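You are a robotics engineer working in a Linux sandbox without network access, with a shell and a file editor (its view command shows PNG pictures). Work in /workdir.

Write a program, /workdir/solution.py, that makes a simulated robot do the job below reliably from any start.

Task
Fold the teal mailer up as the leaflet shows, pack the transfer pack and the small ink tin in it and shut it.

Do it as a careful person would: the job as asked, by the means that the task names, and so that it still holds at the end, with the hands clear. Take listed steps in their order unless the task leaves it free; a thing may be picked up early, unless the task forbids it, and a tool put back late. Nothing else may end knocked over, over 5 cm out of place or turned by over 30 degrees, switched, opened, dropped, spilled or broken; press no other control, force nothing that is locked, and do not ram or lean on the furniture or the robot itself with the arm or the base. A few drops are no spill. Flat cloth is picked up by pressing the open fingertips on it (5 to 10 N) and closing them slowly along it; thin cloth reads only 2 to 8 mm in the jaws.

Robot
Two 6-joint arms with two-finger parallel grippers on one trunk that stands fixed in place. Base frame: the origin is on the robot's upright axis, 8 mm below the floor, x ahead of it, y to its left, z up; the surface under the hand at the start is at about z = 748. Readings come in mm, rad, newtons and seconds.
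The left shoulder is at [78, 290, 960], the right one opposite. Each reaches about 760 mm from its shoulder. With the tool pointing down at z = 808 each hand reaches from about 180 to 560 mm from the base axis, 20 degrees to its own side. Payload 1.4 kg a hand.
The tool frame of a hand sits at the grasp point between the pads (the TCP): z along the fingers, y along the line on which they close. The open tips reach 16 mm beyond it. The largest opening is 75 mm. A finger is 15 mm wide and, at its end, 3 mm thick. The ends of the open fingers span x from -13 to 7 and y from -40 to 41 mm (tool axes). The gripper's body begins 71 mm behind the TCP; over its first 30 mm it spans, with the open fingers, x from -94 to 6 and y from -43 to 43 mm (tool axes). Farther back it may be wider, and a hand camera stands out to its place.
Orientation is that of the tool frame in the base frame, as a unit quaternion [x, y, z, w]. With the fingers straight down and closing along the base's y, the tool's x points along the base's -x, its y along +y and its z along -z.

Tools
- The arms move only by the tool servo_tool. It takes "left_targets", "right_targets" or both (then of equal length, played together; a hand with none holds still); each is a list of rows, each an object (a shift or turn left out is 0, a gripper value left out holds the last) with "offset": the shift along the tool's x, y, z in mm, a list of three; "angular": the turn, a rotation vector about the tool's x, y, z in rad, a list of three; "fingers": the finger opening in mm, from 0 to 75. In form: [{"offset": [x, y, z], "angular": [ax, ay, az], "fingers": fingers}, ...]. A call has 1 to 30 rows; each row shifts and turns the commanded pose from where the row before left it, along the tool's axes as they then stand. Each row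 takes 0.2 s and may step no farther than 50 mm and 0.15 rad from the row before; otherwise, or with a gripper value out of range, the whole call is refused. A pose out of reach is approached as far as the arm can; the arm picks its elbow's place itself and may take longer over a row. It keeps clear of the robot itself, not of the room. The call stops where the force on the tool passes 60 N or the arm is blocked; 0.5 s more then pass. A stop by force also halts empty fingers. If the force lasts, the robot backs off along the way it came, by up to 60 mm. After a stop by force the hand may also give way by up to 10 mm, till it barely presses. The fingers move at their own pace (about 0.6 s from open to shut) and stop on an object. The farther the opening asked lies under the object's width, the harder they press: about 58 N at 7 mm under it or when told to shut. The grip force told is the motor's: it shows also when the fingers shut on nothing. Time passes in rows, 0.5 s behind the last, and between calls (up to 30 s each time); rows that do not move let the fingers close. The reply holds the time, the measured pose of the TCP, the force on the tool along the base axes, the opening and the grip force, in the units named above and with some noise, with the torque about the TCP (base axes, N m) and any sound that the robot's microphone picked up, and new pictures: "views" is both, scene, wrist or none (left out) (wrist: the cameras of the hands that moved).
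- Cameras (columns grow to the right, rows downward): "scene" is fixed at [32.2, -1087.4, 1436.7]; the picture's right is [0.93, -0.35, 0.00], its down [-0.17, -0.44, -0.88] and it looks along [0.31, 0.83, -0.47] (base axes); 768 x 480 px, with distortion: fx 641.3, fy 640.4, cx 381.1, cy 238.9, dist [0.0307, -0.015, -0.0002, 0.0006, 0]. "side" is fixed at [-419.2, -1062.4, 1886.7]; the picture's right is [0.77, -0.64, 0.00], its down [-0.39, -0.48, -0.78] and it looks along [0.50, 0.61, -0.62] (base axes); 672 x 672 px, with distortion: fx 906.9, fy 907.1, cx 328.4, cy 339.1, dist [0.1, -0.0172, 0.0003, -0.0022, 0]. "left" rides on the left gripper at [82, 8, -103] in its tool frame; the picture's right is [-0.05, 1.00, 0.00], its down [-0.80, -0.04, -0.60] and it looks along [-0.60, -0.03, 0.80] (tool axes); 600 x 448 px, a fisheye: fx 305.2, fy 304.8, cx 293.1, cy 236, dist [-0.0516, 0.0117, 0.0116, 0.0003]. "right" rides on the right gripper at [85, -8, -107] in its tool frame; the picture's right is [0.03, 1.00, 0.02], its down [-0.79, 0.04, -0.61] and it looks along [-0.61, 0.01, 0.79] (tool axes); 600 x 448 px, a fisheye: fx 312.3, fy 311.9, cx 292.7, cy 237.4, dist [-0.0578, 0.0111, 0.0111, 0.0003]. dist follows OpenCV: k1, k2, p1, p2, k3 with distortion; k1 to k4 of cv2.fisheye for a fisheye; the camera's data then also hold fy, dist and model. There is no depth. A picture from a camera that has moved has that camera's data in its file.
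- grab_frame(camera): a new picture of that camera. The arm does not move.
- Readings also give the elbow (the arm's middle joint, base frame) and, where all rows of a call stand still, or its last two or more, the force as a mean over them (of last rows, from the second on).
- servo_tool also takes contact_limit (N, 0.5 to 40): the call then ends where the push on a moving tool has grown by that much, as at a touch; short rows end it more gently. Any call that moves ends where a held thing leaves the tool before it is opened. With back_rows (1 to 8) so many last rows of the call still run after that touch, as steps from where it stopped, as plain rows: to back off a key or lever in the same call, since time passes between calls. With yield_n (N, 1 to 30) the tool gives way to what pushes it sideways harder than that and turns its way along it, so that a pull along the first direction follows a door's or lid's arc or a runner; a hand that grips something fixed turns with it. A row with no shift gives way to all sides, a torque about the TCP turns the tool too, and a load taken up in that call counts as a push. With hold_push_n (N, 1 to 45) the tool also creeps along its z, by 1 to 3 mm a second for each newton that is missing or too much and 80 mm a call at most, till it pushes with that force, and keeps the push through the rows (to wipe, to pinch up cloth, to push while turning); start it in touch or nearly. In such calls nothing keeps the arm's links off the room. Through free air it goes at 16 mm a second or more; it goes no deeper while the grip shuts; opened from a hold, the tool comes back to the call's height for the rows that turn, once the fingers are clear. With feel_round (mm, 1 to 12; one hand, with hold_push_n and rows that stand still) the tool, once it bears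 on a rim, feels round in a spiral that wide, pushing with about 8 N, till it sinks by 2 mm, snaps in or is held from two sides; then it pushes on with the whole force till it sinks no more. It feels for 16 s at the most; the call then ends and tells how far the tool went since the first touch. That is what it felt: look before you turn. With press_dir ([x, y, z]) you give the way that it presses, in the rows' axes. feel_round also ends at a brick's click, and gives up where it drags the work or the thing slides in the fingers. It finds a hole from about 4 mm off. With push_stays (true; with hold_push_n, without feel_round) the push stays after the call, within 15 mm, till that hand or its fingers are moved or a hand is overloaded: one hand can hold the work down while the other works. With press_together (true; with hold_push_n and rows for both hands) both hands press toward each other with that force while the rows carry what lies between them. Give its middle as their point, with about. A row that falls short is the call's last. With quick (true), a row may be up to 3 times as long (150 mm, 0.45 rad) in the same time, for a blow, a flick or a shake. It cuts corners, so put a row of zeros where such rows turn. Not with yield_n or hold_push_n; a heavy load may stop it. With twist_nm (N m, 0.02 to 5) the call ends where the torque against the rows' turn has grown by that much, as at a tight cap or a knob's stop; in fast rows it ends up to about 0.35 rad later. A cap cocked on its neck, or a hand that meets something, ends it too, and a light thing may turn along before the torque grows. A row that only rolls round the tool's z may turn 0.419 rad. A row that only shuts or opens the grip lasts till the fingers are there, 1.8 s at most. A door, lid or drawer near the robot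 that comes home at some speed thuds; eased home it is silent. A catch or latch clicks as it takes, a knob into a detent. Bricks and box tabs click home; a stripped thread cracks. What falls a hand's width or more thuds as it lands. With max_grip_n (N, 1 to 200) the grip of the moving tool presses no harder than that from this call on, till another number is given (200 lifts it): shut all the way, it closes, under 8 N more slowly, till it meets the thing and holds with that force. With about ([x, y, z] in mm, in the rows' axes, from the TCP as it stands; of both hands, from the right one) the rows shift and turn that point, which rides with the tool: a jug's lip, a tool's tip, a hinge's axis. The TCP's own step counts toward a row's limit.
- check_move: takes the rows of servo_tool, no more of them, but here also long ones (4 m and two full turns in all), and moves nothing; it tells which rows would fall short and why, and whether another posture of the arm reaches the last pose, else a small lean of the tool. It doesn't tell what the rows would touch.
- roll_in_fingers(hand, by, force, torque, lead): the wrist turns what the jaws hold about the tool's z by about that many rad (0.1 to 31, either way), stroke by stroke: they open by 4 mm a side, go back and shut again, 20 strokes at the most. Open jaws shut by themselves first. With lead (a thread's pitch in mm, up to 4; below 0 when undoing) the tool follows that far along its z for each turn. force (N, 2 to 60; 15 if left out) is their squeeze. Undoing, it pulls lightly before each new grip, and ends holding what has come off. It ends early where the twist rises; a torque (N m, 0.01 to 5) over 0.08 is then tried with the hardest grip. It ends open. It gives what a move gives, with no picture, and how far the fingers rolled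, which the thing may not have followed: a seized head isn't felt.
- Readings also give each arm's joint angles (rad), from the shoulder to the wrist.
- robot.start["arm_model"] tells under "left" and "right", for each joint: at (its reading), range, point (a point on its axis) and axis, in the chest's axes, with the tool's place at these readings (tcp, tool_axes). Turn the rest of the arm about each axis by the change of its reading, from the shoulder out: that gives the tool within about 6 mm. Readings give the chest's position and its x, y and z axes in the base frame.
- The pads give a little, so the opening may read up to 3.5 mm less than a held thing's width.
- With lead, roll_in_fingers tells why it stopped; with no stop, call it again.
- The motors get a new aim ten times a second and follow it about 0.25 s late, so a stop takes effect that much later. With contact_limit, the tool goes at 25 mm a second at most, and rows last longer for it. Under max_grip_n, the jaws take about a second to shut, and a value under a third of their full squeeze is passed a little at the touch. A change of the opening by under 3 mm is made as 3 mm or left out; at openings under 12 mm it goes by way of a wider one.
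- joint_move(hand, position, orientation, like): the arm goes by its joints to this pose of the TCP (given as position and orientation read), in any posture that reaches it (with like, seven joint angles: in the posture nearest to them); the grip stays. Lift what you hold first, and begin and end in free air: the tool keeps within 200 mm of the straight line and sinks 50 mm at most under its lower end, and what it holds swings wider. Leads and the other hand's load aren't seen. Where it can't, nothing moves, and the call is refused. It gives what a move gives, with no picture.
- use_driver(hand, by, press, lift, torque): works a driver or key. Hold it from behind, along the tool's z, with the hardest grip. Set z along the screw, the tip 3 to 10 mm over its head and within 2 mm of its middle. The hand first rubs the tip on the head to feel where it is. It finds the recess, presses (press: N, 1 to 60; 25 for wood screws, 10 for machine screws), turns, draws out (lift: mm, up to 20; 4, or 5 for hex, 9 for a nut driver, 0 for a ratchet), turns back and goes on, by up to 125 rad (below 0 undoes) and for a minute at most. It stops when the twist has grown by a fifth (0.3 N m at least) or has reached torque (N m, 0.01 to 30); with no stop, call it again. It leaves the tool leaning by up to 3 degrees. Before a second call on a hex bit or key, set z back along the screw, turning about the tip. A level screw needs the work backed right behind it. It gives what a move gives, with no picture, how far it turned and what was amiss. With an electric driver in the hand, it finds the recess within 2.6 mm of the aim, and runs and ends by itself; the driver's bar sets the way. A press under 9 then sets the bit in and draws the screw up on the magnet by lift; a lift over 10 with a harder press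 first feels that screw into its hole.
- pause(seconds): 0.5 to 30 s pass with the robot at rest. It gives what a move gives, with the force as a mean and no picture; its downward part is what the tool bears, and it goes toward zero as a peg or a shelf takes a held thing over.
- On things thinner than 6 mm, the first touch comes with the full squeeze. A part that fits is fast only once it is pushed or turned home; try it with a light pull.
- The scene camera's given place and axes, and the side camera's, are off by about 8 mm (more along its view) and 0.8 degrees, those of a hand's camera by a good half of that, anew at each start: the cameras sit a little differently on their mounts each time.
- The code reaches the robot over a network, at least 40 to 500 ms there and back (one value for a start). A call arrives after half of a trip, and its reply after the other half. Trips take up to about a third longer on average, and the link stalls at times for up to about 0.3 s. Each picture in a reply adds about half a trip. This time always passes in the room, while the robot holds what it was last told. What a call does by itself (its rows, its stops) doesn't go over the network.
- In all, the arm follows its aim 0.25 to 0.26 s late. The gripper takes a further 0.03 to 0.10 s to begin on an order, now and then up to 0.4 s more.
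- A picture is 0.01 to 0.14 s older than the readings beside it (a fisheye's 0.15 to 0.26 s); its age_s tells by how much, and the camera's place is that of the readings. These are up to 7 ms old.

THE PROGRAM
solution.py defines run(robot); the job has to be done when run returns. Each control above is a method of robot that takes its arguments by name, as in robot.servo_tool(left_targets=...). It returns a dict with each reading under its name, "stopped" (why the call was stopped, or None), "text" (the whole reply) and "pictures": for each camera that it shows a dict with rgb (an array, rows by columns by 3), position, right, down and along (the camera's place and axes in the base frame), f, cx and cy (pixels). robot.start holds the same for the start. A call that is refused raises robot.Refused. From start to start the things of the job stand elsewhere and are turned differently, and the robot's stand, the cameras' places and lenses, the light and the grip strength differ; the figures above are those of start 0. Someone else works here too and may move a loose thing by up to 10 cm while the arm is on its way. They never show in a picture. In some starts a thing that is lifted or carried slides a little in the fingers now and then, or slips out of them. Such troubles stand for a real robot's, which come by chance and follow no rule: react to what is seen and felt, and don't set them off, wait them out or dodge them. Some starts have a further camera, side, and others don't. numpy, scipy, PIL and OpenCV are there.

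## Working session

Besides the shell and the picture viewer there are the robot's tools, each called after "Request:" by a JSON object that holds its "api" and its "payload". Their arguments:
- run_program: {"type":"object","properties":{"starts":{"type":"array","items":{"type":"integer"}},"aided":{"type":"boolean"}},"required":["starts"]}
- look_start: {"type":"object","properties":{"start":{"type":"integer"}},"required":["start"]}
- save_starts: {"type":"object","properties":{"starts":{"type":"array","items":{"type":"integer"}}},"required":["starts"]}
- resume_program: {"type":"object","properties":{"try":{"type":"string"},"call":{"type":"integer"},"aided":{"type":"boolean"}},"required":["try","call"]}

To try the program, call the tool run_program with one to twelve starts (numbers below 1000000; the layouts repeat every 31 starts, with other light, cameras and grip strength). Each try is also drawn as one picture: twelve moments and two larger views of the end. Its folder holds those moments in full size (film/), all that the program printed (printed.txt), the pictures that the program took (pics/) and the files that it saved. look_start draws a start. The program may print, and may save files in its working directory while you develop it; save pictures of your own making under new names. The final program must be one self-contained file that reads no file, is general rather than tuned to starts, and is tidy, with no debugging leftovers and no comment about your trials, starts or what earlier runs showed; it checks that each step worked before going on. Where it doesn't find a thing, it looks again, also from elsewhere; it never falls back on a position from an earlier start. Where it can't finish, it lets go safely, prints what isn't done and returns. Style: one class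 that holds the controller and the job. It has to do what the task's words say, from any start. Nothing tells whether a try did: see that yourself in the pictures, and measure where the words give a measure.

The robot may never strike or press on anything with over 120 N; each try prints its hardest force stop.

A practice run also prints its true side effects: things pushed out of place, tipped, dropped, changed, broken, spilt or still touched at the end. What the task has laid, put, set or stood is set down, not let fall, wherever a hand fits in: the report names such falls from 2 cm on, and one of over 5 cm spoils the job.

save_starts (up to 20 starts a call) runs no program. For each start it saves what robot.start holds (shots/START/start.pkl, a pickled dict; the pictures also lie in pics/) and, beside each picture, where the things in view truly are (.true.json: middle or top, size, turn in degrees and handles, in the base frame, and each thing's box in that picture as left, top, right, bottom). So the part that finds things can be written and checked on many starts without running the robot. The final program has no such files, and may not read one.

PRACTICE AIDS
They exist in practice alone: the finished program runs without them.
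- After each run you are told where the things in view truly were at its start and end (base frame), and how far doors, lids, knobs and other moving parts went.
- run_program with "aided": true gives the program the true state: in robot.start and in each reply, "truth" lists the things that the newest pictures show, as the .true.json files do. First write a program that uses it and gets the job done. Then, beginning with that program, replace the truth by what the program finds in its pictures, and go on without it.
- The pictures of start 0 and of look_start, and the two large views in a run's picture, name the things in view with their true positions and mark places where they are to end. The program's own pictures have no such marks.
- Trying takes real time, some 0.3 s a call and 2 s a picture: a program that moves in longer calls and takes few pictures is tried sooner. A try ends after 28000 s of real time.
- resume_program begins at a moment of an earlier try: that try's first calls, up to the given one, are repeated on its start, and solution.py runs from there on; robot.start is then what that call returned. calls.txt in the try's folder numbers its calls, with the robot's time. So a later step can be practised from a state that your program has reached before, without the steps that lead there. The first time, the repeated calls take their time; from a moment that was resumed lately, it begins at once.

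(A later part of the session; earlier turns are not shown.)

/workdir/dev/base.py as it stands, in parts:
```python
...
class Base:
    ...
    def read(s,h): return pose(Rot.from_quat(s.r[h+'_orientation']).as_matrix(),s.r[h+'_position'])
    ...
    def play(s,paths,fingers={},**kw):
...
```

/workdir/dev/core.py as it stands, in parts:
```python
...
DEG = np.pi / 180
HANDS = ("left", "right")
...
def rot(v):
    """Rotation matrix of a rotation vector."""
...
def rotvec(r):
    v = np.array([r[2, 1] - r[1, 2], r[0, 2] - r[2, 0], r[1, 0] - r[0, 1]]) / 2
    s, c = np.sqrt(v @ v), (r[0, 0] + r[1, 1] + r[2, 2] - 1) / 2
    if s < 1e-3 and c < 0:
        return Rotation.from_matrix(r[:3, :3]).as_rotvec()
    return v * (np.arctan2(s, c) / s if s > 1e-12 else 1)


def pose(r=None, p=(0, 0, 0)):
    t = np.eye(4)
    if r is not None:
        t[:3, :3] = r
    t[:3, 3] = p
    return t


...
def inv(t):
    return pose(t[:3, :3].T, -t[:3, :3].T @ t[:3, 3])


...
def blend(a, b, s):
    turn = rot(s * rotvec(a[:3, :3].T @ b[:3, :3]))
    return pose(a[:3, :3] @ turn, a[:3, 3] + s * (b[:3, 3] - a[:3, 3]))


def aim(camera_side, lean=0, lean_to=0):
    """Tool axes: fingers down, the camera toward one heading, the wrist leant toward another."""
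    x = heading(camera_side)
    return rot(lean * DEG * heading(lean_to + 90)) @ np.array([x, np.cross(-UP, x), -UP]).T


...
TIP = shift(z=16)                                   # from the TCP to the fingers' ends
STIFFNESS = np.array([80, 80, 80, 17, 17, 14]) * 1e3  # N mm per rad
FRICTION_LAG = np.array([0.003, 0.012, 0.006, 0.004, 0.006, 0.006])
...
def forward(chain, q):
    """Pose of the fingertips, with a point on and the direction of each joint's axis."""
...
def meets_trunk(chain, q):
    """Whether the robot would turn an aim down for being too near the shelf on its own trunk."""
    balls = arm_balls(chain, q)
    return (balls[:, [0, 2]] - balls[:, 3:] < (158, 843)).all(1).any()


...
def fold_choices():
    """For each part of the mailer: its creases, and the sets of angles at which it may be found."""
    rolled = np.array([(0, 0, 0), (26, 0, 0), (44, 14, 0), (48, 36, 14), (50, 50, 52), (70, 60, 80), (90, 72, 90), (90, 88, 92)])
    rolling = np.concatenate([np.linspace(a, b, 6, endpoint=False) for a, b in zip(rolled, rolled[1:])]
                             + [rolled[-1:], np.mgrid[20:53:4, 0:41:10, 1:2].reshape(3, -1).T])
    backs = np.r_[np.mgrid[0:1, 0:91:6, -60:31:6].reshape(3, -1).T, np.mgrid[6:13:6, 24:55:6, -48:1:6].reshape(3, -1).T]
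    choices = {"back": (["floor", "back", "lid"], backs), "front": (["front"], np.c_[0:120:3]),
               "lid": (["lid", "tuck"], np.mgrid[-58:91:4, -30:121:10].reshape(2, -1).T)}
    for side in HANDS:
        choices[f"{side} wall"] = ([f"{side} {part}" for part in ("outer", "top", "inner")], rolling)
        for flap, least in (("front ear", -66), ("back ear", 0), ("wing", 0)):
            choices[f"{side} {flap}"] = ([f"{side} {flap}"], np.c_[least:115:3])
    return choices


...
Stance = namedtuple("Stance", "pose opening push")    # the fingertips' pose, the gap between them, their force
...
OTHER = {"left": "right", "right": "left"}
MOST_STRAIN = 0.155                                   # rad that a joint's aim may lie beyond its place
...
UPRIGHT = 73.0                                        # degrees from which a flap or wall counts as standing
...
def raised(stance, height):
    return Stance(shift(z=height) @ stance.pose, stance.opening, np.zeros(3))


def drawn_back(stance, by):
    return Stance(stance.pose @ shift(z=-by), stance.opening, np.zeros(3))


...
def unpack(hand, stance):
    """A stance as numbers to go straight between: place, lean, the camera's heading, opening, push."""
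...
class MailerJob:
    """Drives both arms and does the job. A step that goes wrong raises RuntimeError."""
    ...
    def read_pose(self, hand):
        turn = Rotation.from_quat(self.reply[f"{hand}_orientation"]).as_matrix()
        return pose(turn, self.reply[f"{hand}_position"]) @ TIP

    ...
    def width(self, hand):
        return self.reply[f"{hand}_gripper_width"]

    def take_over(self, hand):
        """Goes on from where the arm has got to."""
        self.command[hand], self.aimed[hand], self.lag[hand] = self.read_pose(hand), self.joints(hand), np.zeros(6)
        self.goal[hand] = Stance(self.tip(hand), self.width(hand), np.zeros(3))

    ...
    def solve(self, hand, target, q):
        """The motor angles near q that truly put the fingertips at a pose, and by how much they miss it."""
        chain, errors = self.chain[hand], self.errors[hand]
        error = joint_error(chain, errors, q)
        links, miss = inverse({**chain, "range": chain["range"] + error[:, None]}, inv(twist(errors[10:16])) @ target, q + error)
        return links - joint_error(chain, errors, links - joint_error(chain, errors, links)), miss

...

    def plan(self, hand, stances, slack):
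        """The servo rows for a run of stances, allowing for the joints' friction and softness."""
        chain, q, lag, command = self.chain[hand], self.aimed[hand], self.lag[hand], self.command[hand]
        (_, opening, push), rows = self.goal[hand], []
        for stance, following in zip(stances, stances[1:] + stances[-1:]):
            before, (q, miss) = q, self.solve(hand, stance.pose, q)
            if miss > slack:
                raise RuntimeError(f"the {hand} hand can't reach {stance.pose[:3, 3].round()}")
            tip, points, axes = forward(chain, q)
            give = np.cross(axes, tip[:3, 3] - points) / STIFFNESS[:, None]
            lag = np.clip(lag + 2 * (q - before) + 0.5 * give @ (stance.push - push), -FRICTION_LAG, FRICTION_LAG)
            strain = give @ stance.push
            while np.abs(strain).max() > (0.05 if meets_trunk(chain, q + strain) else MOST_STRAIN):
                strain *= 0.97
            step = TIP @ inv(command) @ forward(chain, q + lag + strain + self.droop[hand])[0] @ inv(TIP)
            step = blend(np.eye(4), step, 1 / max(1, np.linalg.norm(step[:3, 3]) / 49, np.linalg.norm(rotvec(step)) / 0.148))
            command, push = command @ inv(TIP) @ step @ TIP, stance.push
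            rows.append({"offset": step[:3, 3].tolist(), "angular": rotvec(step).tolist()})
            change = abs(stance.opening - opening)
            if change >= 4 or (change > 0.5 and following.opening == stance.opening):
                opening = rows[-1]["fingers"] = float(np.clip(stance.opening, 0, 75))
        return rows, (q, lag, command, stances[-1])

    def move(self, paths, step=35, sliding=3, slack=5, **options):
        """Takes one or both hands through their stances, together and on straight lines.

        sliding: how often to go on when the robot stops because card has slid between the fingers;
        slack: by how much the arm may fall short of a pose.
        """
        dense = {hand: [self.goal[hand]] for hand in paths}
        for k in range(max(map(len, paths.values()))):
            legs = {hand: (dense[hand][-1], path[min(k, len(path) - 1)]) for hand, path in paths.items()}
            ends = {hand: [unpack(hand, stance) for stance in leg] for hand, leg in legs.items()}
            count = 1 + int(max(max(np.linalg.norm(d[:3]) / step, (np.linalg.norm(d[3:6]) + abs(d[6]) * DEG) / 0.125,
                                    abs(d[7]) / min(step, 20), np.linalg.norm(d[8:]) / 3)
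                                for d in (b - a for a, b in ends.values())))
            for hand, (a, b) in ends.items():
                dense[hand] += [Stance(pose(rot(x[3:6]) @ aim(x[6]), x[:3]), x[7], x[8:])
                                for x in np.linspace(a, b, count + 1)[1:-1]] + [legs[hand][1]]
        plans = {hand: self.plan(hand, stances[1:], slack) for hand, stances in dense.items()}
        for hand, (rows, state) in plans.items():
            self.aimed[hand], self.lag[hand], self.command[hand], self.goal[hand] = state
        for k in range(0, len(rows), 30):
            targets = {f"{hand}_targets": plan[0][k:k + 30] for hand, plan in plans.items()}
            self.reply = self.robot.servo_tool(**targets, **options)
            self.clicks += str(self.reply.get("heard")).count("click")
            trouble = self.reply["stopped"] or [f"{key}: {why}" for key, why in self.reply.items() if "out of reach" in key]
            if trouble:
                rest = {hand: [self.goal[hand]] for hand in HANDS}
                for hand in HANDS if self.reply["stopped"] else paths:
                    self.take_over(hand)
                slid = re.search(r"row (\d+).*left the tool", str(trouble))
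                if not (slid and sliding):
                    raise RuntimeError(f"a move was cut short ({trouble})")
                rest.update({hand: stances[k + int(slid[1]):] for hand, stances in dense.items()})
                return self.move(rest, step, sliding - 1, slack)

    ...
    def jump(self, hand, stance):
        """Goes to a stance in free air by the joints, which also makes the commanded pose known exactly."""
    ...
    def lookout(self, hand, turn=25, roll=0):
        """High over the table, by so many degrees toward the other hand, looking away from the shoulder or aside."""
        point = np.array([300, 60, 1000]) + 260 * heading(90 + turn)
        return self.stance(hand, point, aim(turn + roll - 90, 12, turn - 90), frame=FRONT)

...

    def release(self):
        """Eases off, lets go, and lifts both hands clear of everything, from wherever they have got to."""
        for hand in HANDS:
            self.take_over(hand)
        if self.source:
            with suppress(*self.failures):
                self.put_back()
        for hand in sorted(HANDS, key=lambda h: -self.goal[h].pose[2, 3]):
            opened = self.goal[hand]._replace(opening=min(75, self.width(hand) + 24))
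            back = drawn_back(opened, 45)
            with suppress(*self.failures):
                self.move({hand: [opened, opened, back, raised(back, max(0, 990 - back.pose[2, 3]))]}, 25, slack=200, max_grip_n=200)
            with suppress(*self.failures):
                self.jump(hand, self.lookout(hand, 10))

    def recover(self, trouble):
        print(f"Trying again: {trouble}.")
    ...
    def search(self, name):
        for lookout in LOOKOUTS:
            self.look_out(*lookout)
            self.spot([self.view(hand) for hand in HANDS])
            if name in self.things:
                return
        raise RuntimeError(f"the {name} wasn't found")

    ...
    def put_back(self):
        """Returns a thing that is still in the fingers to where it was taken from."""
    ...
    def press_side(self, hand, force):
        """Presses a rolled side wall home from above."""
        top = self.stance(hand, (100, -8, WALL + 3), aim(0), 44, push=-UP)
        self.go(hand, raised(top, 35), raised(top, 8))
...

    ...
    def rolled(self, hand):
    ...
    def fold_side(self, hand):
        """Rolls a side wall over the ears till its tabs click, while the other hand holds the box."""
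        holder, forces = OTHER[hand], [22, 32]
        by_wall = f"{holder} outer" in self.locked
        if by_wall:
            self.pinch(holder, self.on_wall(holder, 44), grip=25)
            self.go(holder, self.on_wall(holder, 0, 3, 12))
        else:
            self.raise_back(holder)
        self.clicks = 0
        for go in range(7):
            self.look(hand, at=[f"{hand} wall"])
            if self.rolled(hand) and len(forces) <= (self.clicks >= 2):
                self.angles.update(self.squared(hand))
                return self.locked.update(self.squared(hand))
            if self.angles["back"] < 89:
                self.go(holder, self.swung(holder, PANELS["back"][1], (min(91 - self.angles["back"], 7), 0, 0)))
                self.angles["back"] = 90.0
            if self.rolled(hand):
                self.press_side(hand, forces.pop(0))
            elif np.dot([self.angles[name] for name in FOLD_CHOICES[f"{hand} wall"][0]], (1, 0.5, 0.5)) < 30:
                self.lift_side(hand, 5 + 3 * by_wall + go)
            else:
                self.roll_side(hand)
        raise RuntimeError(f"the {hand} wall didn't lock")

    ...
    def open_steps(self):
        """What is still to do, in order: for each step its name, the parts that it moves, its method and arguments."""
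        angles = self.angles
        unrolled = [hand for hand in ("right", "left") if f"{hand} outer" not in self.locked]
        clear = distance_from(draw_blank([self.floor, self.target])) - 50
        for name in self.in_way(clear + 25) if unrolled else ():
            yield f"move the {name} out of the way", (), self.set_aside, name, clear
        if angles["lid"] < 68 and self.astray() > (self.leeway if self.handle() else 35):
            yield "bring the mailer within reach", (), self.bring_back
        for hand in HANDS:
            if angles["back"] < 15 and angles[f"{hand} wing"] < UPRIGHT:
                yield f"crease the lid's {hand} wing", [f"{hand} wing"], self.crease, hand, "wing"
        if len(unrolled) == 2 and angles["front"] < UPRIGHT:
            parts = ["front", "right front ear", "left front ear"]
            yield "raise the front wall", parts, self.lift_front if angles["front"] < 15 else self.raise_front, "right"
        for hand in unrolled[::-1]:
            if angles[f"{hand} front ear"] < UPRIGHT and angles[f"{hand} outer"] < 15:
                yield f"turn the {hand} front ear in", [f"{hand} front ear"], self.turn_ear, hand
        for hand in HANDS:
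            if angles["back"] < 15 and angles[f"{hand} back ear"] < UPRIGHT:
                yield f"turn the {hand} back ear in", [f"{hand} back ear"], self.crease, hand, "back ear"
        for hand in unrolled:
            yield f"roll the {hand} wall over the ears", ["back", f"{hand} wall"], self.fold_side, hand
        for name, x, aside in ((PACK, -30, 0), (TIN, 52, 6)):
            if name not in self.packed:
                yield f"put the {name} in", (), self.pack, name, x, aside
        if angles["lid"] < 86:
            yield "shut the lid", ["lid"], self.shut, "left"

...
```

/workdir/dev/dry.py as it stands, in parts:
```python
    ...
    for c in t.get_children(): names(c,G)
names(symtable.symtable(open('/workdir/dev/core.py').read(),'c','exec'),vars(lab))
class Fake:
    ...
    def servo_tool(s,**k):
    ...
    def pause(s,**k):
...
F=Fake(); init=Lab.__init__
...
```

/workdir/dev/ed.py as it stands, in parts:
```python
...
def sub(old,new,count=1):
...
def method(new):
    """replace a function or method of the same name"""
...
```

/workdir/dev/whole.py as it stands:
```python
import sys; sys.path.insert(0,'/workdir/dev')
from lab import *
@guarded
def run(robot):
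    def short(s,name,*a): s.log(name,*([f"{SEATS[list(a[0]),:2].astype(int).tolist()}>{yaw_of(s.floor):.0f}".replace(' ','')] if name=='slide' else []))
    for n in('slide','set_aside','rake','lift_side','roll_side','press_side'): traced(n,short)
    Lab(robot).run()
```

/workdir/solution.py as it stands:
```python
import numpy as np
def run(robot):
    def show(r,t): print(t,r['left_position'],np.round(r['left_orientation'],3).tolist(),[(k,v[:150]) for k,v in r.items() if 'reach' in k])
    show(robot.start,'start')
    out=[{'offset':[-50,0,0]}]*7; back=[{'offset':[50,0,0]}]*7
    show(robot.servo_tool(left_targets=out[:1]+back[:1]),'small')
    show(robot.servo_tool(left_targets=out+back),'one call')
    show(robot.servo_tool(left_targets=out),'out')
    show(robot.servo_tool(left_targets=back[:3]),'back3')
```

```bash
cd /workdir && cat dev/ed.py && cat > /tmp/e.py <<'E'
import sys; sys.path.insert(0,'/workdir/dev'); from ed import *
method('''    def plan(self, hand, stances, slack):
        """For each stance a servo row, allowing for the joints' friction and softness, and the arm's state after it."""
        chain, q, lag, command = self.chain[hand], self.aimed[hand], self.lag[hand], self.command[hand]
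        (_, opening, push), rows = self.goal[hand], []
        for stance, following in zip(stances, stances[1:] + stances[-1:]):
            before, (q, miss) = q, self.solve(hand, stance.pose, q)
            if miss > slack:
                raise RuntimeError(f"the {hand} hand can't reach {stance.pose[:3, 3].round()}")
            tip, points, axes = forward(chain, q)
            give = np.cross(axes, tip[:3, 3] - points) / STIFFNESS[:, None]
            lag = np.clip(lag + 2 * (q - before) + 0.5 * give @ (stance.push - push), -FRICTION_LAG, FRICTION_LAG)
            strain = give @ stance.push
            while np.abs(strain).max() > (0.05 if meets_trunk(chain, q + strain) else MOST_STRAIN):
                strain *= 0.97
            step = TIP @ inv(command) @ forward(chain, q + lag + strain + self.droop[hand])[0] @ inv(TIP)
            step = blend(np.eye(4), step, 1 / max(1, np.linalg.norm(step[:3, 3]) / 49, np.linalg.norm(rotvec(step)) / 0.148))
            command, push = command @ inv(TIP) @ step @ TIP, stance.push
            row, change = {"offset": step[:3, 3].tolist(), "angular": rotvec(step).tolist()}, abs(stance.opening - opening)
            if change >= 4 or (change > 0.5 and following.opening == stance.opening):
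                opening = row["fingers"] = float(np.clip(stance.opening, 0, 75))
            rows.append((row, (q, lag, command, stance)))
        return rows
''')
method('''    def move(self, paths, step=35, sliding=3, slack=5, **options):
        """Takes one or both hands through their stances, together and on straight lines.

        sliding: how often to go on when the robot stops because card has slid between the fingers;
        slack: by how much the arm may fall short of a pose.
        """
        dense = {hand: [self.goal[hand]] for hand in paths}
        for k in range(max(map(len, paths.values()))):
            legs = {hand: (dense[hand][-1], path[min(k, len(path) - 1)]) for hand, path in paths.items()}
            ends = {hand: [unpack(hand, stance) for stance in leg] for hand, leg in legs.items()}
            count = 1 + int(max(max(np.linalg.norm(d[:3]) / step, (np.linalg.norm(d[3:6]) + abs(d[6]) * DEG) / 0.125,
                                    abs(d[7]) / min(step, 20), np.linalg.norm(d[8:]) / 3)
                                for d in (b - a for a, b in ends.values())))
            for hand, (a, b) in ends.items():
                dense[hand] += [Stance(pose(rot(x[3:6]) @ aim(x[6]), x[:3]), x[7], x[8:])
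                                for x in np.linspace(a, b, count + 1)[1:-1]] + [legs[hand][1]]
        done, trouble = self.play({hand: self.plan(hand, stances[1:], slack) for hand, stances in dense.items()}, options)
        if self.reply["stopped"] and trouble:
            rest = {hand: dense[hand][done:] if hand in paths else [self.goal[hand]] for hand in HANDS}
            for hand in HANDS:
                self.take_over(hand)
            if sliding and "left the tool" in trouble:
                return self.move(rest, step, sliding - 1, slack)
        elif trouble:
            for hand in paths:
                self.command[hand] = self.read_pose(hand) @ inv(forward(self.chain[hand], self.aimed[hand])[0]) @ self.command[hand]
            if all(float(mm) < 10 and float(rad) < 0.1 for mm, rad in re.findall(r"by ([\\d.]+) mm and ([\\d.]+) rad", trouble)):
                return self.move({hand: stances[done + 1:] for hand, stances in dense.items()}, step, sliding, slack)
        if trouble:
            raise RuntimeError(f"a move was cut short ({trouble})")
''')
sub('''    def move(self, paths, step=35''','''    def play(self, plans, options):
        """Sends the hands' planned rows. Returns how many of them were run and, if not all, why."""
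        done, trouble, count = 0, "", max(map(len, plans.values()))
        while done < count and not trouble:
            targets = {f"{hand}_targets": [row for row, _ in plan[done:done + 30]] for hand, plan in plans.items()}
            self.reply = self.robot.servo_tool(**targets, **options)
            self.clicks += str(self.reply.get("heard")).count("click")
            trouble = self.reply["stopped"] or "; ".join(f"{key}: {why}" for key, why in self.reply.items() if "out of reach" in key)
            last = re.search(r"row (\\d+)", trouble)
            done = min(count, done + (int(last[1]) if last else 30))
            for hand, plan in plans.items():
                self.aimed[hand], self.lag[hand], self.command[hand], self.goal[hand] = plan[done - 1][1]
        return done, trouble

    def move(self, paths, step=35''')
method('''    def release(self):
        """Eases off, lets go, and lifts both hands clear of everything, from wherever they have got to."""
        with suppress(*self.failures):
            self.move({hand: [Stance(self.tip(hand), self.goal[hand].opening, np.zeros(3))] for hand in HANDS}, slack=200)
        if self.source:
            with suppress(*self.failures):
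                self.put_back()
        for hand in sorted(HANDS, key=lambda h: -self.goal[h].pose[2, 3]):
            self.goal[hand] = self.goal[hand]._replace(opening=self.width(hand))
            opened = self.goal[hand]._replace(opening=min(75, self.width(hand) + 24))
            back = drawn_back(opened, 45)
            with suppress(*self.failures):
                self.move({hand: [opened, opened, back, raised(back, max(0, 990 - back.pose[2, 3]))]}, 25, slack=200, max_grip_n=200)
            with suppress(*self.failures):
                self.jump(hand, self.lookout(hand, 10))
''')
sub('''        holder, forces = OTHER[hand], [22, 32]
''','''        holder, presses = OTHER[hand], 0
''')
sub('''len(forces) <= (self.clicks >= 2):''','''presses >= (1 if self.clicks >= 2 else 2):''')
sub('''                self.press_side(hand, forces.pop(0))
''','''                self.press_side(hand, 22 + 10 * presses)
                presses += 1
''')
sub('''        if len(unrolled) == 2 and angles["front"] < UPRIGHT:''','''        if angles["front"] < UPRIGHT and max(angles[f"{hand} front ear"] for hand in HANDS) < 60:''')
sub('''            if angles[f"{hand} front ear"] < UPRIGHT and angles''','''            if angles[f"{hand} front ear"] < (UPRIGHT if angles["back"] < 15 else 55) and angles''')
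sub('''["back", f"{hand} wall"], self.fold_side''','''["back", "front", f"{hand} wall"], self.fold_side''')
sub('''+ [rolled[-1:], np.mgrid[20:53:4, 0:41:10, 1:2].reshape(3, -1).T])''','''+ [rolled[-1:], np.mgrid[20:53:4, 0:41:10, 1:2].reshape(3, -1).T, np.mgrid[46:55:4, 28:45:8, 60:73:6].reshape(3, -1).T])''')
E
python3 /tmp/e.py && grep -n "stopped" dev/dry.py | head -3; cp dev/whole.py solution.py && python3 dev/dry.py all 2>&1 | grep -v card | tail -40
```

```text
import glob
def sub(old,new,count=1):
    hits=[p for p in glob.glob('/workdir/src/p*.py')+['/workdir/dev/lab.py'] if old in open(p).read()]
    assert len(hits)==1,(hits,old[:60]); t=open(hits[0]).read(); assert count==0 or t.count(old)==count,(t.count(old),old[:60]); open(hits[0],'w').write(t.replace(old,new))
def method(new):
    """replace a function or method of the same name"""
    import re
    new=new.strip('\n')+'\n'; head=re.match(r'( *)def (\w+)\(',new); ind=head[1]
    pat=re.compile(r'^'+ind+r'def '+head[2]+r'\(.*?\n(?=\n+ {0,%d}\S|\Z)'%len(ind),re.S|re.M)
    hits=[p for p in glob.glob('/workdir/src/p*.py') if pat.search(open(p).read())]; assert len(hits)==1,(hits,head[2])
    t=open(hits[0]).read(); open(hits[0],'w').write(pat.sub(lambda m:new,t,1))
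20:        L=s.lab; r=dict(L.reply); r['stopped']=None
Trying again: a finger came down on the transfer pack.
SystemError('too many troubles') RuntimeError('a finger came down on the transfer pack') [('run', 7), ('run', 1828), ('place_blank', 1334), ('_recover', 133)]
18 Trying again: a finger came down on the transfer pack.
Trying again: a finger came down on the small ink tin.
SystemError('too many troubles') RuntimeError('a finger came down on the transfer pack') [('run', 7), ('run', 1828), ('place_blank', 1334), ('_recover', 133)]
19 Trying again: a finger came down on the small ink tin.
Trying again: a finger came down on the small ink tin.
SystemError('too many troubles') RuntimeError('a finger came down on the small ink tin') [('run', 7), ('run', 1828), ('place_blank', 1334), ('_recover', 133)]
20 rake Trying again: a finger came down on the transfer pack.
Trying again: a finger came down on the transfer pack.
SystemError('too many troubles') RuntimeError('a finger came down on the transfer pack') [('run', 7), ('run', 1828), ('place_blank', 1334), ('_recover', 133)]
21 Trying again: a finger came down on the small ink tin.
Trying again: a finger came down on the small ink tin.
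SystemError('too many troubles') RuntimeError('a finger came down on the small ink tin') [('run', 7), ('run', 1828), ('place_blank', 1334), ('_recover', 133)]
23 Trying again: a finger came down on the transfer pack.
UNREACH left [-64.9 383.1 258. ] [0.23, 1.15, 0.53, 1.5, 1.57, 1.87]
Trying again: a finger came down on the transfer pack.
SystemError('too many troubles') RuntimeError('a finger came down on the transfer pack') [('run', 7), ('run', 1828), ('place_blank', 1334), ('_recover', 133)]
24 Trying again: a finger came down on the transfer pack.
Trying again: a finger came down on the transfer pack.
SystemError('too many troubles') RuntimeError('a finger came down on the transfer pack') [('run', 7), ('run', 1828), ('place_blank', 1334), ('_recover', 133)]
25 Trying again: a finger came down on the transfer pack.
Trying again: a finger came down on the transfer pack.
SystemError('too many troubles') RuntimeError('a finger came down on the transfer pack') [('run', 7), ('run', 1828), ('place_blank', 1334), ('_recover', 133)]
26 Trying again: a finger came down on the transfer pack.
Trying again: a finger came down on the transfer pack.
SystemError('too many troubles') RuntimeError('a finger came down on the transfer pack') [('run', 7), ('run', 1828), ('place_blank', 1334), ('_recover', 133)]
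27 Trying again: a finger came down on the transfer pack.
Trying again: a finger came down on the transfer pack.
SystemError('too many troubles') RuntimeError('a finger came down on the transfer pack') [('run', 7), ('run', 1828), ('place_blank', 1334), ('_recover', 133)]
28 Trying again: a finger came down on the small ink tin.
Trying again: a finger came down on the small ink tin.
SystemError('too many troubles') RuntimeError('a finger came down on the small ink tin') [('run', 7), ('run', 1828), ('place_blank', 1334), ('_recover', 133)]
29 Trying again: a finger came down on the transfer pack.
Trying again: a finger came down on the transfer pack.
SystemError('too many troubles') RuntimeError('a finger came down on the transfer pack') [('run', 7), ('run', 1828), ('place_blank', 1334), ('_recover', 133)]
30 Trying again: a finger came down on the transfer pack.
Trying again: a finger came down on the small ink tin.
SystemError('too many troubles') RuntimeError('a finger came down on the transfer pack') [('run', 7), ('run', 1828), ('place_blank', 1334), ('_recover', 133)]
dry done
```

```bash
cd /workdir && cat dev/dry.py
```

```text
"""dry run of solution.py on a perfect robot without physics: reach, row limits, arm clearance, names"""
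import sys,runpy,symtable,builtins,os
os.makedirs('/tmp/dry',exist_ok=True); os.chdir('/tmp/dry')
import lab
from lab import *
def names(t,G):
    for sy in t.get_symbols():
        if t.get_name()!='top' and sy.is_global() and sy.is_referenced() and sy.get_name() not in G and not hasattr(builtins,sy.get_name()): print('UNDEFINED',sy.get_name(),'in',t.get_name())
    for c in t.get_children(): names(c,G)
names(symtable.symtable(open('/workdir/dev/core.py').read(),'c','exec'),vars(lab))
class Fake:
    Refused=ValueError
    start=pickle.load(open('/workdir/shots/8/start.pkl','rb'))
    def servo_tool(s,**k):
        for h in HANDS:
            for r in k.get(h+'_targets',[]):
                if np.linalg.norm(r.get('offset',0))>50 or np.linalg.norm(r.get('angular',0))>.15: print('ROW TOO LONG',h,r)
        return s.pause()
    def pause(s,**k):
        L=s.lab; r=dict(L.reply); r['stopped']=None
        for h in HANDS:
            T=forward(L.chain[h],L.aimed[h])[0]@inv(TIP); r[h+'_position']=T[:3,3]; r[h+'_orientation']=Rotation.from_matrix(T[:3,:3]).as_quat()
            r[h+'_joint angles']=np.insert(L.aimed[h],2,0); r[h+'_gripper_width']=max(2*any(f.name in('pinch','lift_front','raise_back','fold_side','bring_back') for f in traceback.extract_stack()),L.goal[h].opening); r['heard']='click, click'; r[h+'_grasp_force']=3
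        return r
    joint_move=pause
    def grab_frame(s,camera): return s.start
BN=['fore']*7+['wrist']+['rail']*6+['body']*3+['cam']*3
F=Fake(); init=Lab.__init__
def i2(s,*a,**k): init(s,*a,**k); sight(s,'left'); F.lab=s; s.card=(6,); s.worst=999; s.dry=True; s.warn=''
Lab.__init__=i2; plan=Lab.plan
def p2(s,h,st,slack):
    q=s.aimed[h]
    for x in st:
        q2,miss=s.solve(h,x.pose,q)
        if miss>slack: print('UNREACH',h,apply(inv(s.floor),x.pose[:3,3]),np.round(inverse(s.chain[h],x.pose,q)[0],2).tolist()); break
        q=q2; t,pp,ax=forward(s.chain[h],q); A=arm_balls(s.chain[h],q+np.cross(ax,t[:3,3]-pp)@x.push/STIFFNESS)
        sh=np.minimum(155-A[:,0]+A[:,3],842-A[:,2]+A[:,3])
        if sh.max()>0: s.warn=f'SHELF {BN[sh.argmax()]} {sh.max():.0f}'
        if (arm_balls(s.chain[h],q)@[0,0,1,-1]<s.floor[2,3]+5).any(): s.warn='TABLE'
        A0=arm_balls(s.chain[h],inverse(s.chain[h],x.pose,q)[0])
        for n,t in panel_poses(s.floor,s.angles).items():
            p=apply(inv(t),A0[:,:3]); ol=PANELS[n][3].astype(np.float32)
            d=np.hypot([max(0,-cv2.pointPolygonTest(ol,(float(a),float(b)),True)) for a,b in p[:,:2]],p[:,2])-1.5-A0[:,3]
            if d.min()<s.card[0]: s.card=(round(d.min()),h,BN[d.argmin()],n)
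        s.balls[h].append((A,A0))
    return plan(s,h,st,slack)
Lab.plan=p2
seen=set()
def print(*a):
    if str(a) not in seen: seen.add(str(a)); builtins.print(*a)
def pk(s,tag,*a,**k):
    if s.worst<25: print(tag,'arms',round(s.worst),*s.pair)
    if s.warn: print(tag,s.warn)
    if len(s.card)>1: print(tag,'card',*s.card)
    s.card=(6,); s.worst=999; s.warn=''
def mv(s,*a,**k):
    s.balls={h:[[arm_balls(s.chain[h],inverse(s.chain[h],p,s.aimed[h])[0]) for p in(s.command[h],s.goal[h].pose)]] for h in HANDS}
    MailerJob.move(s,*a,**k)
    for i in range(1,max(map(len,s.balls.values()))):
      for m in 0,1:
        A,B=(b[min(i,len(b)-1)][m] for b in s.balls.values()); D=np.linalg.norm(A[:,None,:3]-B[None,:,:3],axis=2)-A[:,None,3]-B[None,:,3]
        if D.min()<s.worst: s.worst=D.min(); s.pair=[BN[i] for i in np.unravel_index(D.argmin(),D.shape)]+['true']*m
    f=[f for f in traceback.extract_stack() if f.name not in('mv','go','g','run','_run_code','_run_module_code','run_path','<module>','<lambda>','attempt','_attempt','work')]; pk(s,'>'.join(x.name for x in f)+f':{traceback.extract_stack()[-2].lineno if not f else f[-1].lineno}')
Lab.move=mv; Lab.peek=pk; Lab.cheat=lambda s:None

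import json,core
def layout(n):
    T={}
    for f in glob.glob(f'/workdir/shots/{n}/pics/*.true.json'): T.update({t['name']:t for t in json.load(open(f))['things']})
    return T
def sight(s,h,anew=False):
    if s.floor is None: s.truth=T; s.floor=s.true_floor(); s.world=np.eye(4)
    s.sightings.append((h,)); return True
def spot(s,v):
    if not hasattr(s,'mem'): s.mem={n:Thing(np.r_[T[n]['centre'][:2],s.table()],T[n]['yaw'],*T[n]['size'][:2]) for n in(PACK,TIN)}
    s.mem.update(s.things); s.things.update(s.mem)
def chart(v,M,th):
    x=table_grid(0,CELL)[...,0].astype(np.float32); c=float((M@MIDDLE)[0,3]); return x-(c-205),max(c+280,700)-x
Lab.sight=sight; Lab.spot=spot; Lab.view=lambda s,h:None; core.chart_table=chart; Lab.check_held=lambda *a:None; Lab.measure=lambda *a,**k:None; import itertools; cnt=itertools.count(); Lab.filled=lambda s:1000*next(cnt)
def rk(s,h,n): MailerJob.rake(s,h,n); s.mem.update(s.things); builtins.print('rake',end=' ')
Lab.rake=rk
for n in ([] if 'n' in sys.argv else range(31) if 'all' in sys.argv else sys.argv[1:] or [8]):
    T=layout(n); builtins.print(n,end=' '); runpy.run_path('/workdir/solution.py')['run'](F)
print('dry done')
```

```bash
cd /workdir && python3 - <<'E'
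t=open('dev/dry.py').read()
t=t.replace("Lab.plan=p2\n","Lab.plan=p2\ndef pl(s,plans,o):\n    r=MailerJob.play(s,plans,o); s.reply=F.pause(); return r\nLab.play=pl\n")
open('dev/dry.py','w').write(t)
E
time python3 dev/dry.py all 2>&1 | grep -v card | tail -30
```

```text
6 The mailer is folded, packed and shut.
7 The mailer is folded, packed and shut.
8 The mailer is folded, packed and shut.
9 The mailer is folded, packed and shut.
10 The mailer is folded, packed and shut.
11 The mailer is folded, packed and shut.
The mailer is folded, packed and shut.
13 The mailer is folded, packed and shut.
14 The mailer is folded, packed and shut.
15 The mailer is folded, packed and shut.
16 The mailer is folded, packed and shut.
17 The mailer is folded, packed and shut.
18 The mailer is folded, packed and shut.
19 The mailer is folded, packed and shut.
20 rake The mailer is folded, packed and shut.
21 The mailer is folded, packed and shut.
22 The mailer is folded, packed and shut.
23 The mailer is folded, packed and shut.
24 The mailer is folded, packed and shut.
25 The mailer is folded, packed and shut.
26 pack>put_in>pick:1196 SHELF cam 3
The mailer is folded, packed and shut.
27 pack>put_in>pick:1196 SHELF rail 2
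pack>put_in>pick:1201 SHELF rail 1
pack>put_in>pick:1207 SHELF rail 1
The mailer is folded, packed and shut.
28 The mailer is folded, packed and shut.
29 The mailer is folded, packed and shut.
30 The mailer is folded, packed and shut.
dry done
real	7m7.241s
user	7m5.949s
sys	0m1.506s
```

Request:
{"api": "run_program", "payload": {"starts": [27,15,20,9], "aided": true}}

```text
start 27: the program ran to its end; ended at 906 s after 522 calls; force stops 0; side effects: none; picture: runs/095_start27/film.png
truly, at the start (base frame, mm): teal mailer middle [345.0, -260.0, 743.0], turned -110.0 degrees; transfer pack middle [422.0, 150.0, 751.0], turned -93.0 degrees; teal mailer inside top [349.0, -261.0, 744.0], turned -110.0 degrees; small ink tin middle [199.0, -648.0, 750.0], turned -171.0 degrees; teal mailer left front ear middle [303.0, -108.0, 743.0], turned to -0.0 degrees (shut 90.0, open 0.0); teal mailer left inner wall middle [415.0, -68.0, 743.0], turned to 0.0 degrees (shut 90.0, open 0.0); teal mailer left wall top middle [403.0, -100.0, 743.0], turned to 0.0 degrees (shut 90.0, open 0.0); teal mailer right inner wall middle [275.0, -451.0, 743.0], turned to 0.0 degrees (shut 90.0, open 0.0); teal mailer left outer wall middle [391.0, -133.0, 743.0], turned to 0.0 degrees (shut 90.0, open 0.0); teal mailer right wall top middle [287.0, -419.0, 743.0], turned to 0.0 degrees (shut 90.0, open 0.0); teal mailer right front ear middle [215.0, -348.0, 743.0], turned to -0.0 degrees (shut 90.0, open 0.0); teal mailer front wall middle [258.0, -228.0, 743.0], turned to 0.0 degrees (shut 90.0, open 0.0); teal mailer right outer wall middle [299.0, -386.0, 743.0], turned to 0.0 degrees (shut 90.0, open 0.0); teal mailer left back ear middle [475.0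, -171.0, 743.0], turned to 0.0 degrees (shut 90.0, open 0.0); teal mailer right back ear middle [388.0, -411.0, 743.0], turned to 0.0 degrees (shut 90.0, open 0.0); teal mailer back wall middle [433.0, -291.0, 743.0], turned to -0.0 degrees (shut 90.0, open 0.0)
truly, at the end (base frame, mm): teal mailer middle [415.0, -5.0, 743.0], turned -93.0 degrees; transfer pack middle [415.0, 25.0, 754.0], turned -93.0 degrees; teal mailer inside top [419.0, -5.0, 744.0], turned -93.0 degrees; small ink tin middle [410.0, -58.0, 753.0], turned -13.0 degrees; teal mailer right wall top middle [410.0, -105.0, 806.0], turned to 89.5 degrees (shut 90.0, open 0.0); teal mailer left wall top middle [421.0, 95.0, 806.0], turned to 90.4 degrees (shut 90.0, open 0.0); teal mailer right front ear middle [376.0, -103.0, 774.0], turned to 89.5 degrees (shut 90.0, open 0.0); teal mailer right outer wall middle [410.0, -108.0, 775.0], turned to 89.6 degrees (shut 90.0, open 0.0); teal mailer right lid wing middle [411.0, -97.0, 780.0], turned to 89.1 degrees (shut 90.0, open 0.0); teal mailer right inner wall middle [411.0, -101.0, 775.0], turned to 89.9 degrees (shut 90.0, open 0.0); teal mailer left front ear middle [386.0, 97.0, 774.0], turned to 89.5 degrees (shut 90.0, open 0.0); teal mailer left outer wall middle [421.0, 98.0, 775.0], turned to 89.6 degrees (shut 90.0, open 0.0); teal mailer right back ear middle [444.0, -107.0, 773.0], turned to 89.6 degrees (shut 90.0, open 0.0); teal mailer left lid wing middle [420.0, 85.0, 780.0], turned to 95.3 degrees (shut 90.0, open 0.0); teal mailer left inner wall middle [420.0, 91.0, 775.0], turned to 89.0 degrees (shut 90.0, open 0.0); teal mailer left back ear middle [454.0, 93.0, 773.0], turned to 89.6 degrees (shut 90.0, open 0.0)
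truly, parts that move: teal mailer left front ear turns from 90 (shut) to 0 (open) degrees: -0 at the start, -78.9 to 161.3 on the way, 89.5 at the end; teal mailer left inner wall turns from 90 (shut) to 0 (open) degrees: 0 at the start, 0 to 108 on the way, 89 at the end; teal mailer left wall top turns from 90 (shut) to 0 (open) degrees: 0 at the start, 0 to 95.2 on the way, 90.4 at the end; teal mailer right inner wall turns from 90 (shut) to 0 (open) degrees: 0 at the start, 0 to 110 on the way, 89.9 at the end; teal mailer left outer wall turns from 90 (shut) to 0 (open) degrees: 0 at the start, 0 to 90.5 on the way, 89.6 at the end; teal mailer right wall top turns from 90 (shut) to 0 (open) degrees: 0 at the start, 0 to 98.5 on the way, 89.5 at the end; teal mailer right front ear turns from 90 (shut) to 0 (open) degrees: -0 at the start, -78.9 to 161.4 on the way, 89.5 at the end; teal mailer front wall turns from 90 (shut) to 0 (open) degrees: 0 at the start, 0 to 161.8 on the way, 89.2 at the end
The mailer is folded, packed and shut.

start 15: the program ran to its end; ended at 1086 s after 566 calls; force stops 0; side effects: order box left back ear is still touched; picture: runs/095_start15/film.png
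truly, at the start (base frame, mm): teal mailer middle [477.0, -197.0, 743.0], turned 61.0 degrees; transfer pack middle [359.0, 434.0, 751.0], turned 127.0 degrees; teal mailer inside top [474.0, -195.0, 745.0], turned 61.0 degrees; small ink tin middle [537.0, -493.0, 751.0], turned -179.0 degrees; teal mailer left back ear middle [335.0, -263.0, 743.0], turned to 0.0 degrees (shut 90.0, open 0.0); teal mailer left lid wing middle [259.0, -207.0, 743.0], turned to 0.0 degrees (shut 90.0, open 0.0); teal mailer back wall middle [396.0, -151.0, 743.0], turned to -0.0 degrees (shut 90.0, open 0.0); teal mailer left outer wall middle [412.0, -315.0, 743.0], turned to 0.0 degrees (shut 90.0, open 0.0); teal mailer lid middle [317.0, -107.0, 743.0], turned to -0.0 degrees (shut 90.0, open 0.0); teal mailer left wall top middle [395.0, -345.0, 743.0], turned to 0.0 degrees (shut 90.0, open 0.0); teal mailer left inner wall middle [378.0, -375.0, 743.0], turned to 0.0 degrees (shut 90.0, open 0.0); teal mailer tuck flap middle [240.0, -64.0, 743.0], turned to -0.0 degrees (shut 90.0, open 0.0); teal mailer left front ear middle [495.0, -353.0, 743.0], turned to -0.0 degrees (shut 90.0, open 0.0); teal mailer right lid wing middle [372.0, -6.0, 743.0], turned to 0.0 degrees (shut 90.0, open 0.0); teal mailer front wall middle [558.0, -242.0, 743.0], turned to 0.0 degrees (shut 90.0, open 0.0); teal mailer right back ear middle [460.0, -41.0, 743.0], turned to 0.0 degrees (shut 90.0, open 0.0)
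truly, at the end (base frame, mm): teal mailer middle [418.0, 14.0, 743.0], turned -82.0 degrees; transfer pack middle [359.0, 434.0, 751.0], turned 127.0 degrees; teal mailer inside top [422.0, 14.0, 745.0], turned -82.0 degrees; small ink tin middle [537.0, -493.0, 751.0], turned -179.0 degrees; teal mailer left back ear middle [438.0, 119.0, 773.0], turned to 86.1 degrees (shut 90.0, open 0.0); teal mailer left outer wall middle [400.0, 147.0, 743.0], turned to 0.2 degrees (shut 90.0, open 0.0); teal mailer right inner wall middle [432.0, -97.0, 806.0], turned to 77.6 degrees (shut 90.0, open 0.0); teal mailer left front ear middle [367.0, 111.0, 776.0], turned to 82.8 degrees (shut 90.0, open 0.0); teal mailer right front ear middle [394.0, -92.0, 776.0], turned to 85.5 degrees (shut 90.0, open 0.0); teal mailer right wall top middle [436.0, -127.0, 796.0], turned to 38.7 degrees (shut 90.0, open 0.0); teal mailer left wall top middle [396.0, 182.0, 743.0], turned to -0.0 degrees (shut 90.0, open 0.0); teal mailer right outer wall middle [434.0, -108.0, 768.0], turned to 51.8 degrees (shut 90.0, open 0.0); teal mailer left lid wing middle [484.0, 118.0, 868.0], turned to 83.6 degrees (shut 90.0, open 0.0); teal mailer right back ear middle [464.0, -81.0, 773.0], turned to 89.5 degrees (shut 90.0, open 0.0); teal mailer back wall middle [478.0, 22.0, 775.0], turned to 91.3 degrees (shut 90.0, open 0.0); teal mailer left inner wall middle [391.0, 216.0, 743.0], turned to -0.0 degrees (shut 90.0, open 0.0)
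truly, parts that move: teal mailer left back ear turns from 90 (shut) to 0 (open) degrees: 0 at the start, 0 to 172 on the way, 86.1 at the end; teal mailer left lid wing turns from 90 (shut) to 0 (open) degrees: 0 at the start, 0 to 172 on the way, 83.6 at the end; teal mailer back wall turns from 90 (shut) to 0 (open) degrees: -0 at the start, -0 to 91.8 on the way, 91.3 at the end; teal mailer left outer wall turns from 90 (shut) to 0 (open) degrees: 0 at the start, 0 to 5 on the way, 0.2 at the end; teal mailer lid turns from 90 (shut) to 0 (open) degrees: -0 at the start, -45.6 to -0 on the way, -39.8 at the end; teal mailer left wall top turns from 90 (shut) to 0 (open) degrees: 0 at the start, 0 to 0.1 on the way, -0 at the end; teal mailer left inner wall turns from 90 (shut) to 0 (open) degrees: 0 at the start, 0 to 0 on the way, -0 at the end; teal mailer tuck flap turns from 90 (shut) to 0 (open) degrees: -0 at the start, -0 to 1.1 on the way, 1 at the end
Trying again: the right hand can't reach [ 663. -199.  807.].
Trying again: the right wall didn't lock.
SystemError('too many troubles') RuntimeError("the right wall didn't lock") [('run', 7), ('run', 1830), ('work', 1823), ('_attempt', 129), ('attempt', 1813), ('_recover', 133)]

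start 20: the program ran to its end; ended at 312 s after 173 calls; force stops 0; side effects: none; picture: runs/095_start20/film.png
truly, at the start (base frame, mm): teal mailer middle [537.0, 21.0, 749.0], turned 37.0 degrees; transfer pack middle [614.0, 258.0, 756.0], turned -97.0 degrees; teal mailer inside top [535.0, 24.0, 751.0], turned 37.0 degrees; small ink tin middle [340.0, -474.0, 757.0], turned 35.0 degrees; teal mailer tuck flap middle [372.0, 237.0, 749.0], turned to -0.0 degrees (shut 90.0, open 0.0); teal mailer lid middle [425.0, 168.0, 749.0], turned to -0.0 degrees (shut 90.0, open 0.0); teal mailer right lid wing middle [517.0, 238.0, 749.0], turned to 0.0 degrees (shut 90.0, open 0.0); teal mailer left lid wing middle [333.0, 98.0, 749.0], turned to 0.0 degrees (shut 90.0, open 0.0); teal mailer left inner wall middle [375.0, -103.0, 749.0], turned to 0.0 degrees (shut 90.0, open 0.0)
truly, at the end (base frame, mm): teal mailer middle [489.0, -63.0, 749.0], turned 47.0 degrees; transfer pack middle [506.0, 417.0, 756.0], turned -165.0 degrees; teal mailer inside top [486.0, -61.0, 751.0], turned 47.0 degrees; small ink tin middle [340.0, -474.0, 757.0], turned 35.0 degrees; teal mailer left inner wall middle [350.0, -213.0, 749.0], turned to 0.2 degrees (shut 90.0, open 0.0); teal mailer left wall top middle [373.0, -188.0, 749.0], turned to 0.0 degrees (shut 90.0, open 0.0); teal mailer left outer wall middle [397.0, -162.0, 749.0], turned to 0.0 degrees (shut 90.0, open 0.0); teal mailer left front ear middle [469.0, -219.0, 749.0], turned to 0.0 degrees (shut 90.0, open 0.0); teal mailer tuck flap middle [289.0, 122.0, 749.0], turned to 0.1 degrees (shut 90.0, open 0.0); teal mailer right lid wing middle [431.0, 147.0, 749.0], turned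 to 0.1 degrees (shut 90.0, open 0.0); teal mailer left back ear middle [335.0, -94.0, 749.0], turned to 0.1 degrees (shut 90.0, open 0.0); teal mailer lid middle [353.0, 62.0, 749.0], turned to 0.0 degrees (shut 90.0, open 0.0); teal mailer left lid wing middle [274.0, -22.0, 749.0], turned to 0.0 degrees (shut 90.0, open 0.0); teal mailer right back ear middle [508.0, 92.0, 749.0], turned to -0.0 degrees (shut 90.0, open 0.0); teal mailer front wall middle [557.0, -127.0, 749.0], turned to 0.0 degrees (shut 90.0, open 0.0); teal mailer back wall middle [420.0, 0.0, 749.0], turned to -0.0 degrees (shut 90.0, open 0.0)
truly, parts that move: teal mailer tuck flap turns from 90 (shut) to 0 (open) degrees: -0 at the start, -0 to 0.1 on the way, 0.1 at the end; teal mailer lid turns from 90 (shut) to 0 (open) degrees: -0 at the start, -0 to -0 on the way, 0 at the end; teal mailer right lid wing turns from 90 (shut) to 0 (open) degrees: 0 at the start, 0 to 0.5 on the way, 0.1 at the end; teal mailer left lid wing turns from 90 (shut) to 0 (open) degrees: 0 at the start, 0 to 0 on the way, 0 at the end; teal mailer left inner wall turns from 90 (shut) to 0 (open) degrees: 0 at the start, 0 to 0.3 on the way, 0.2 at the end; teal mailer left back ear turns from 90 (shut) to 0 (open) degrees: 0 at the start, 0 to 0.2 on the way, 0.1 at the end; teal mailer back wall turns from 90 (shut) to 0 (open) degrees: -0 at the start, -0 to -0 on the way, -0 at the end; teal mailer left wall top turns from 90 (shut) to 0 (open) degrees: 0 at the start, -0.1 to 0 on the way, 0 at the end
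Giving up: the blank couldn't be brought within reach of both hands. Not done: bring the mailer within reach; crease the lid's left wing; crease the lid's right wing; raise the front wall; turn the left front ear in; turn the right front ear in; turn the left back ear in; turn the right back ear in; roll the right wall over the ears; roll the left wall over the ears; put the transfer pack in; put the small ink tin in; shut the lid.

start 9: the program ran to its end; ended at 352 s after 240 calls; force stops 0; side effects: order box is still touched; picture: runs/095_start9/film.png
truly, at the start (base frame, mm): teal mailer middle [436.0, 75.0, 742.0], turned 167.0 degrees; transfer pack middle [453.0, 284.0, 750.0], turned 33.0 degrees; teal mailer inside top [435.0, 71.0, 744.0], turned 167.0 degrees; small ink tin middle [438.0, -354.0, 749.0], turned -6.0 degrees; teal mailer right lid wing middle [282.0, -80.0, 742.0], turned to 0.0 degrees (shut 90.0, open 0.0); teal mailer tuck flap middle [375.0, -191.0, 742.0], turned to -0.0 degrees (shut 90.0, open 0.0); teal mailer lid middle [395.0, -105.0, 742.0], turned to -0.0 degrees (shut 90.0, open 0.0); teal mailer right back ear middle [291.0, 14.0, 742.0], turned to 0.0 degrees (shut 90.0, open 0.0); teal mailer back wall middle [415.0, -16.0, 742.0], turned to -0.0 degrees (shut 90.0, open 0.0); teal mailer left lid wing middle [507.0, -132.0, 742.0], turned to 0.0 degrees (shut 90.0, open 0.0); teal mailer right outer wall middle [304.0, 105.0, 742.0], turned to 0.0 degrees (shut 90.0, open 0.0); teal mailer right wall top middle [271.0, 112.0, 742.0], turned to 0.0 degrees (shut 90.0, open 0.0); teal mailer left back ear middle [540.0, -43.0, 742.0], turned to 0.0 degrees (shut 90.0, open 0.0); teal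 mailer right inner wall middle [237.0, 120.0, 742.0], turned to 0.0 degrees (shut 90.0, open 0.0); teal mailer right front ear middle [332.0, 192.0, 742.0], turned to -0.0 degrees (shut 90.0, open 0.0); teal mailer left outer wall middle [568.0, 44.0, 742.0], turned to 0.0 degrees (shut 90.0, open 0.0)
truly, at the end (base frame, mm): teal mailer middle [391.0, -3.0, 742.0], turned -91.0 degrees; transfer pack middle [456.0, 347.0, 750.0], turned 7.0 degrees; teal mailer inside top [395.0, -3.0, 744.0], turned -91.0 degrees; small ink tin middle [438.0, -354.0, 749.0], turned -6.0 degrees; teal mailer right front ear middle [296.0, -124.0, 758.0], turned to 33.9 degrees (shut 90.0, open 0.0); teal mailer front wall middle [298.0, -1.0, 742.0], turned to 0.0 degrees (shut 90.0, open 0.0); teal mailer right wall top middle [387.0, -173.0, 742.0], turned to -0.0 degrees (shut 90.0, open 0.0); teal mailer left outer wall middle [394.0, 132.0, 742.0], turned to 0.0 degrees (shut 90.0, open 0.0); teal mailer back wall middle [484.0, -5.0, 742.0], turned to -0.0 degrees (shut 90.0, open 0.0); teal mailer right outer wall middle [388.0, -138.0, 742.0], turned to 0.0 degrees (shut 90.0, open 0.0); teal mailer right inner wall middle [386.0, -207.0, 742.0], turned to 0.1 degrees (shut 90.0, open 0.0); teal mailer left front ear middle [302.0, 126.0, 742.0], turned to 0.1 degrees (shut 90.0, open 0.0); teal mailer left wall top middle [394.0, 167.0, 742.0], turned to 0.2 degrees (shut 90.0, open 0.0); teal mailer left back ear middle [485.0, 122.0, 742.0], turned to 0.3 degrees (shut 90.0, open 0.0); teal mailer left inner wall middle [395.0, 201.0, 742.0], turned to 0.0 degrees (shut 90.0, open 0.0); teal mailer right back ear middle [480.0, -133.0, 743.0], turned to 1.2 degrees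 (shut 90.0, open 0.0)
truly, parts that move: teal mailer right lid wing turns from 90 (shut) to 0 (open) degrees: 0 at the start, 0 to 172 on the way, 94.4 at the end; teal mailer tuck flap turns from 90 (shut) to 0 (open) degrees: -0 at the start, -0 to 0.2 on the way, 0.2 at the end; teal mailer lid turns from 90 (shut) to 0 (open) degrees: -0 at the start, -0.2 to 0.1 on the way, 0.1 at the end; teal mailer right back ear turns from 90 (shut) to 0 (open) degrees: 0 at the start, 0 to 1.4 on the way, 1.2 at the end; teal mailer back wall turns from 90 (shut) to 0 (open) degrees: -0 at the start, -0.1 to 0.1 on the way, -0 at the end; teal mailer left lid wing turns from 90 (shut) to 0 (open) degrees: 0 at the start, 0 to 172 on the way, 90.7 at the end; teal mailer right outer wall turns from 90 (shut) to 0 (open) degrees: 0 at the start, 0 to 0.1 on the way, 0 at the end; teal mailer right wall top turns from 90 (shut) to 0 (open) degrees: 0 at the start, 0 to 0 on the way, -0 at the end
Trying again: a move was cut short (right hand out of reach, approached as far as the arm can: row 7 (row 7: the arm would meet the robot's body; short by 18.0 mm and 0.017 rad)).
Trying again: a move was cut short (right hand out of reach, approached as far as the arm can: row 11 (row 11: the arm would meet the robot's body; short by 29.0 mm and 0.0 rad)).
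SystemError('too many troubles') RuntimeError("a move was cut short (right hand out of reach, approached as far as the arm can: row 11 (row 11: the arm would meet the robot's body; sh [('run', 7), ('run', 1830), ('work', 1823), ('_attempt', 129), ('attempt', 1813), ('_recover', 133)]
```

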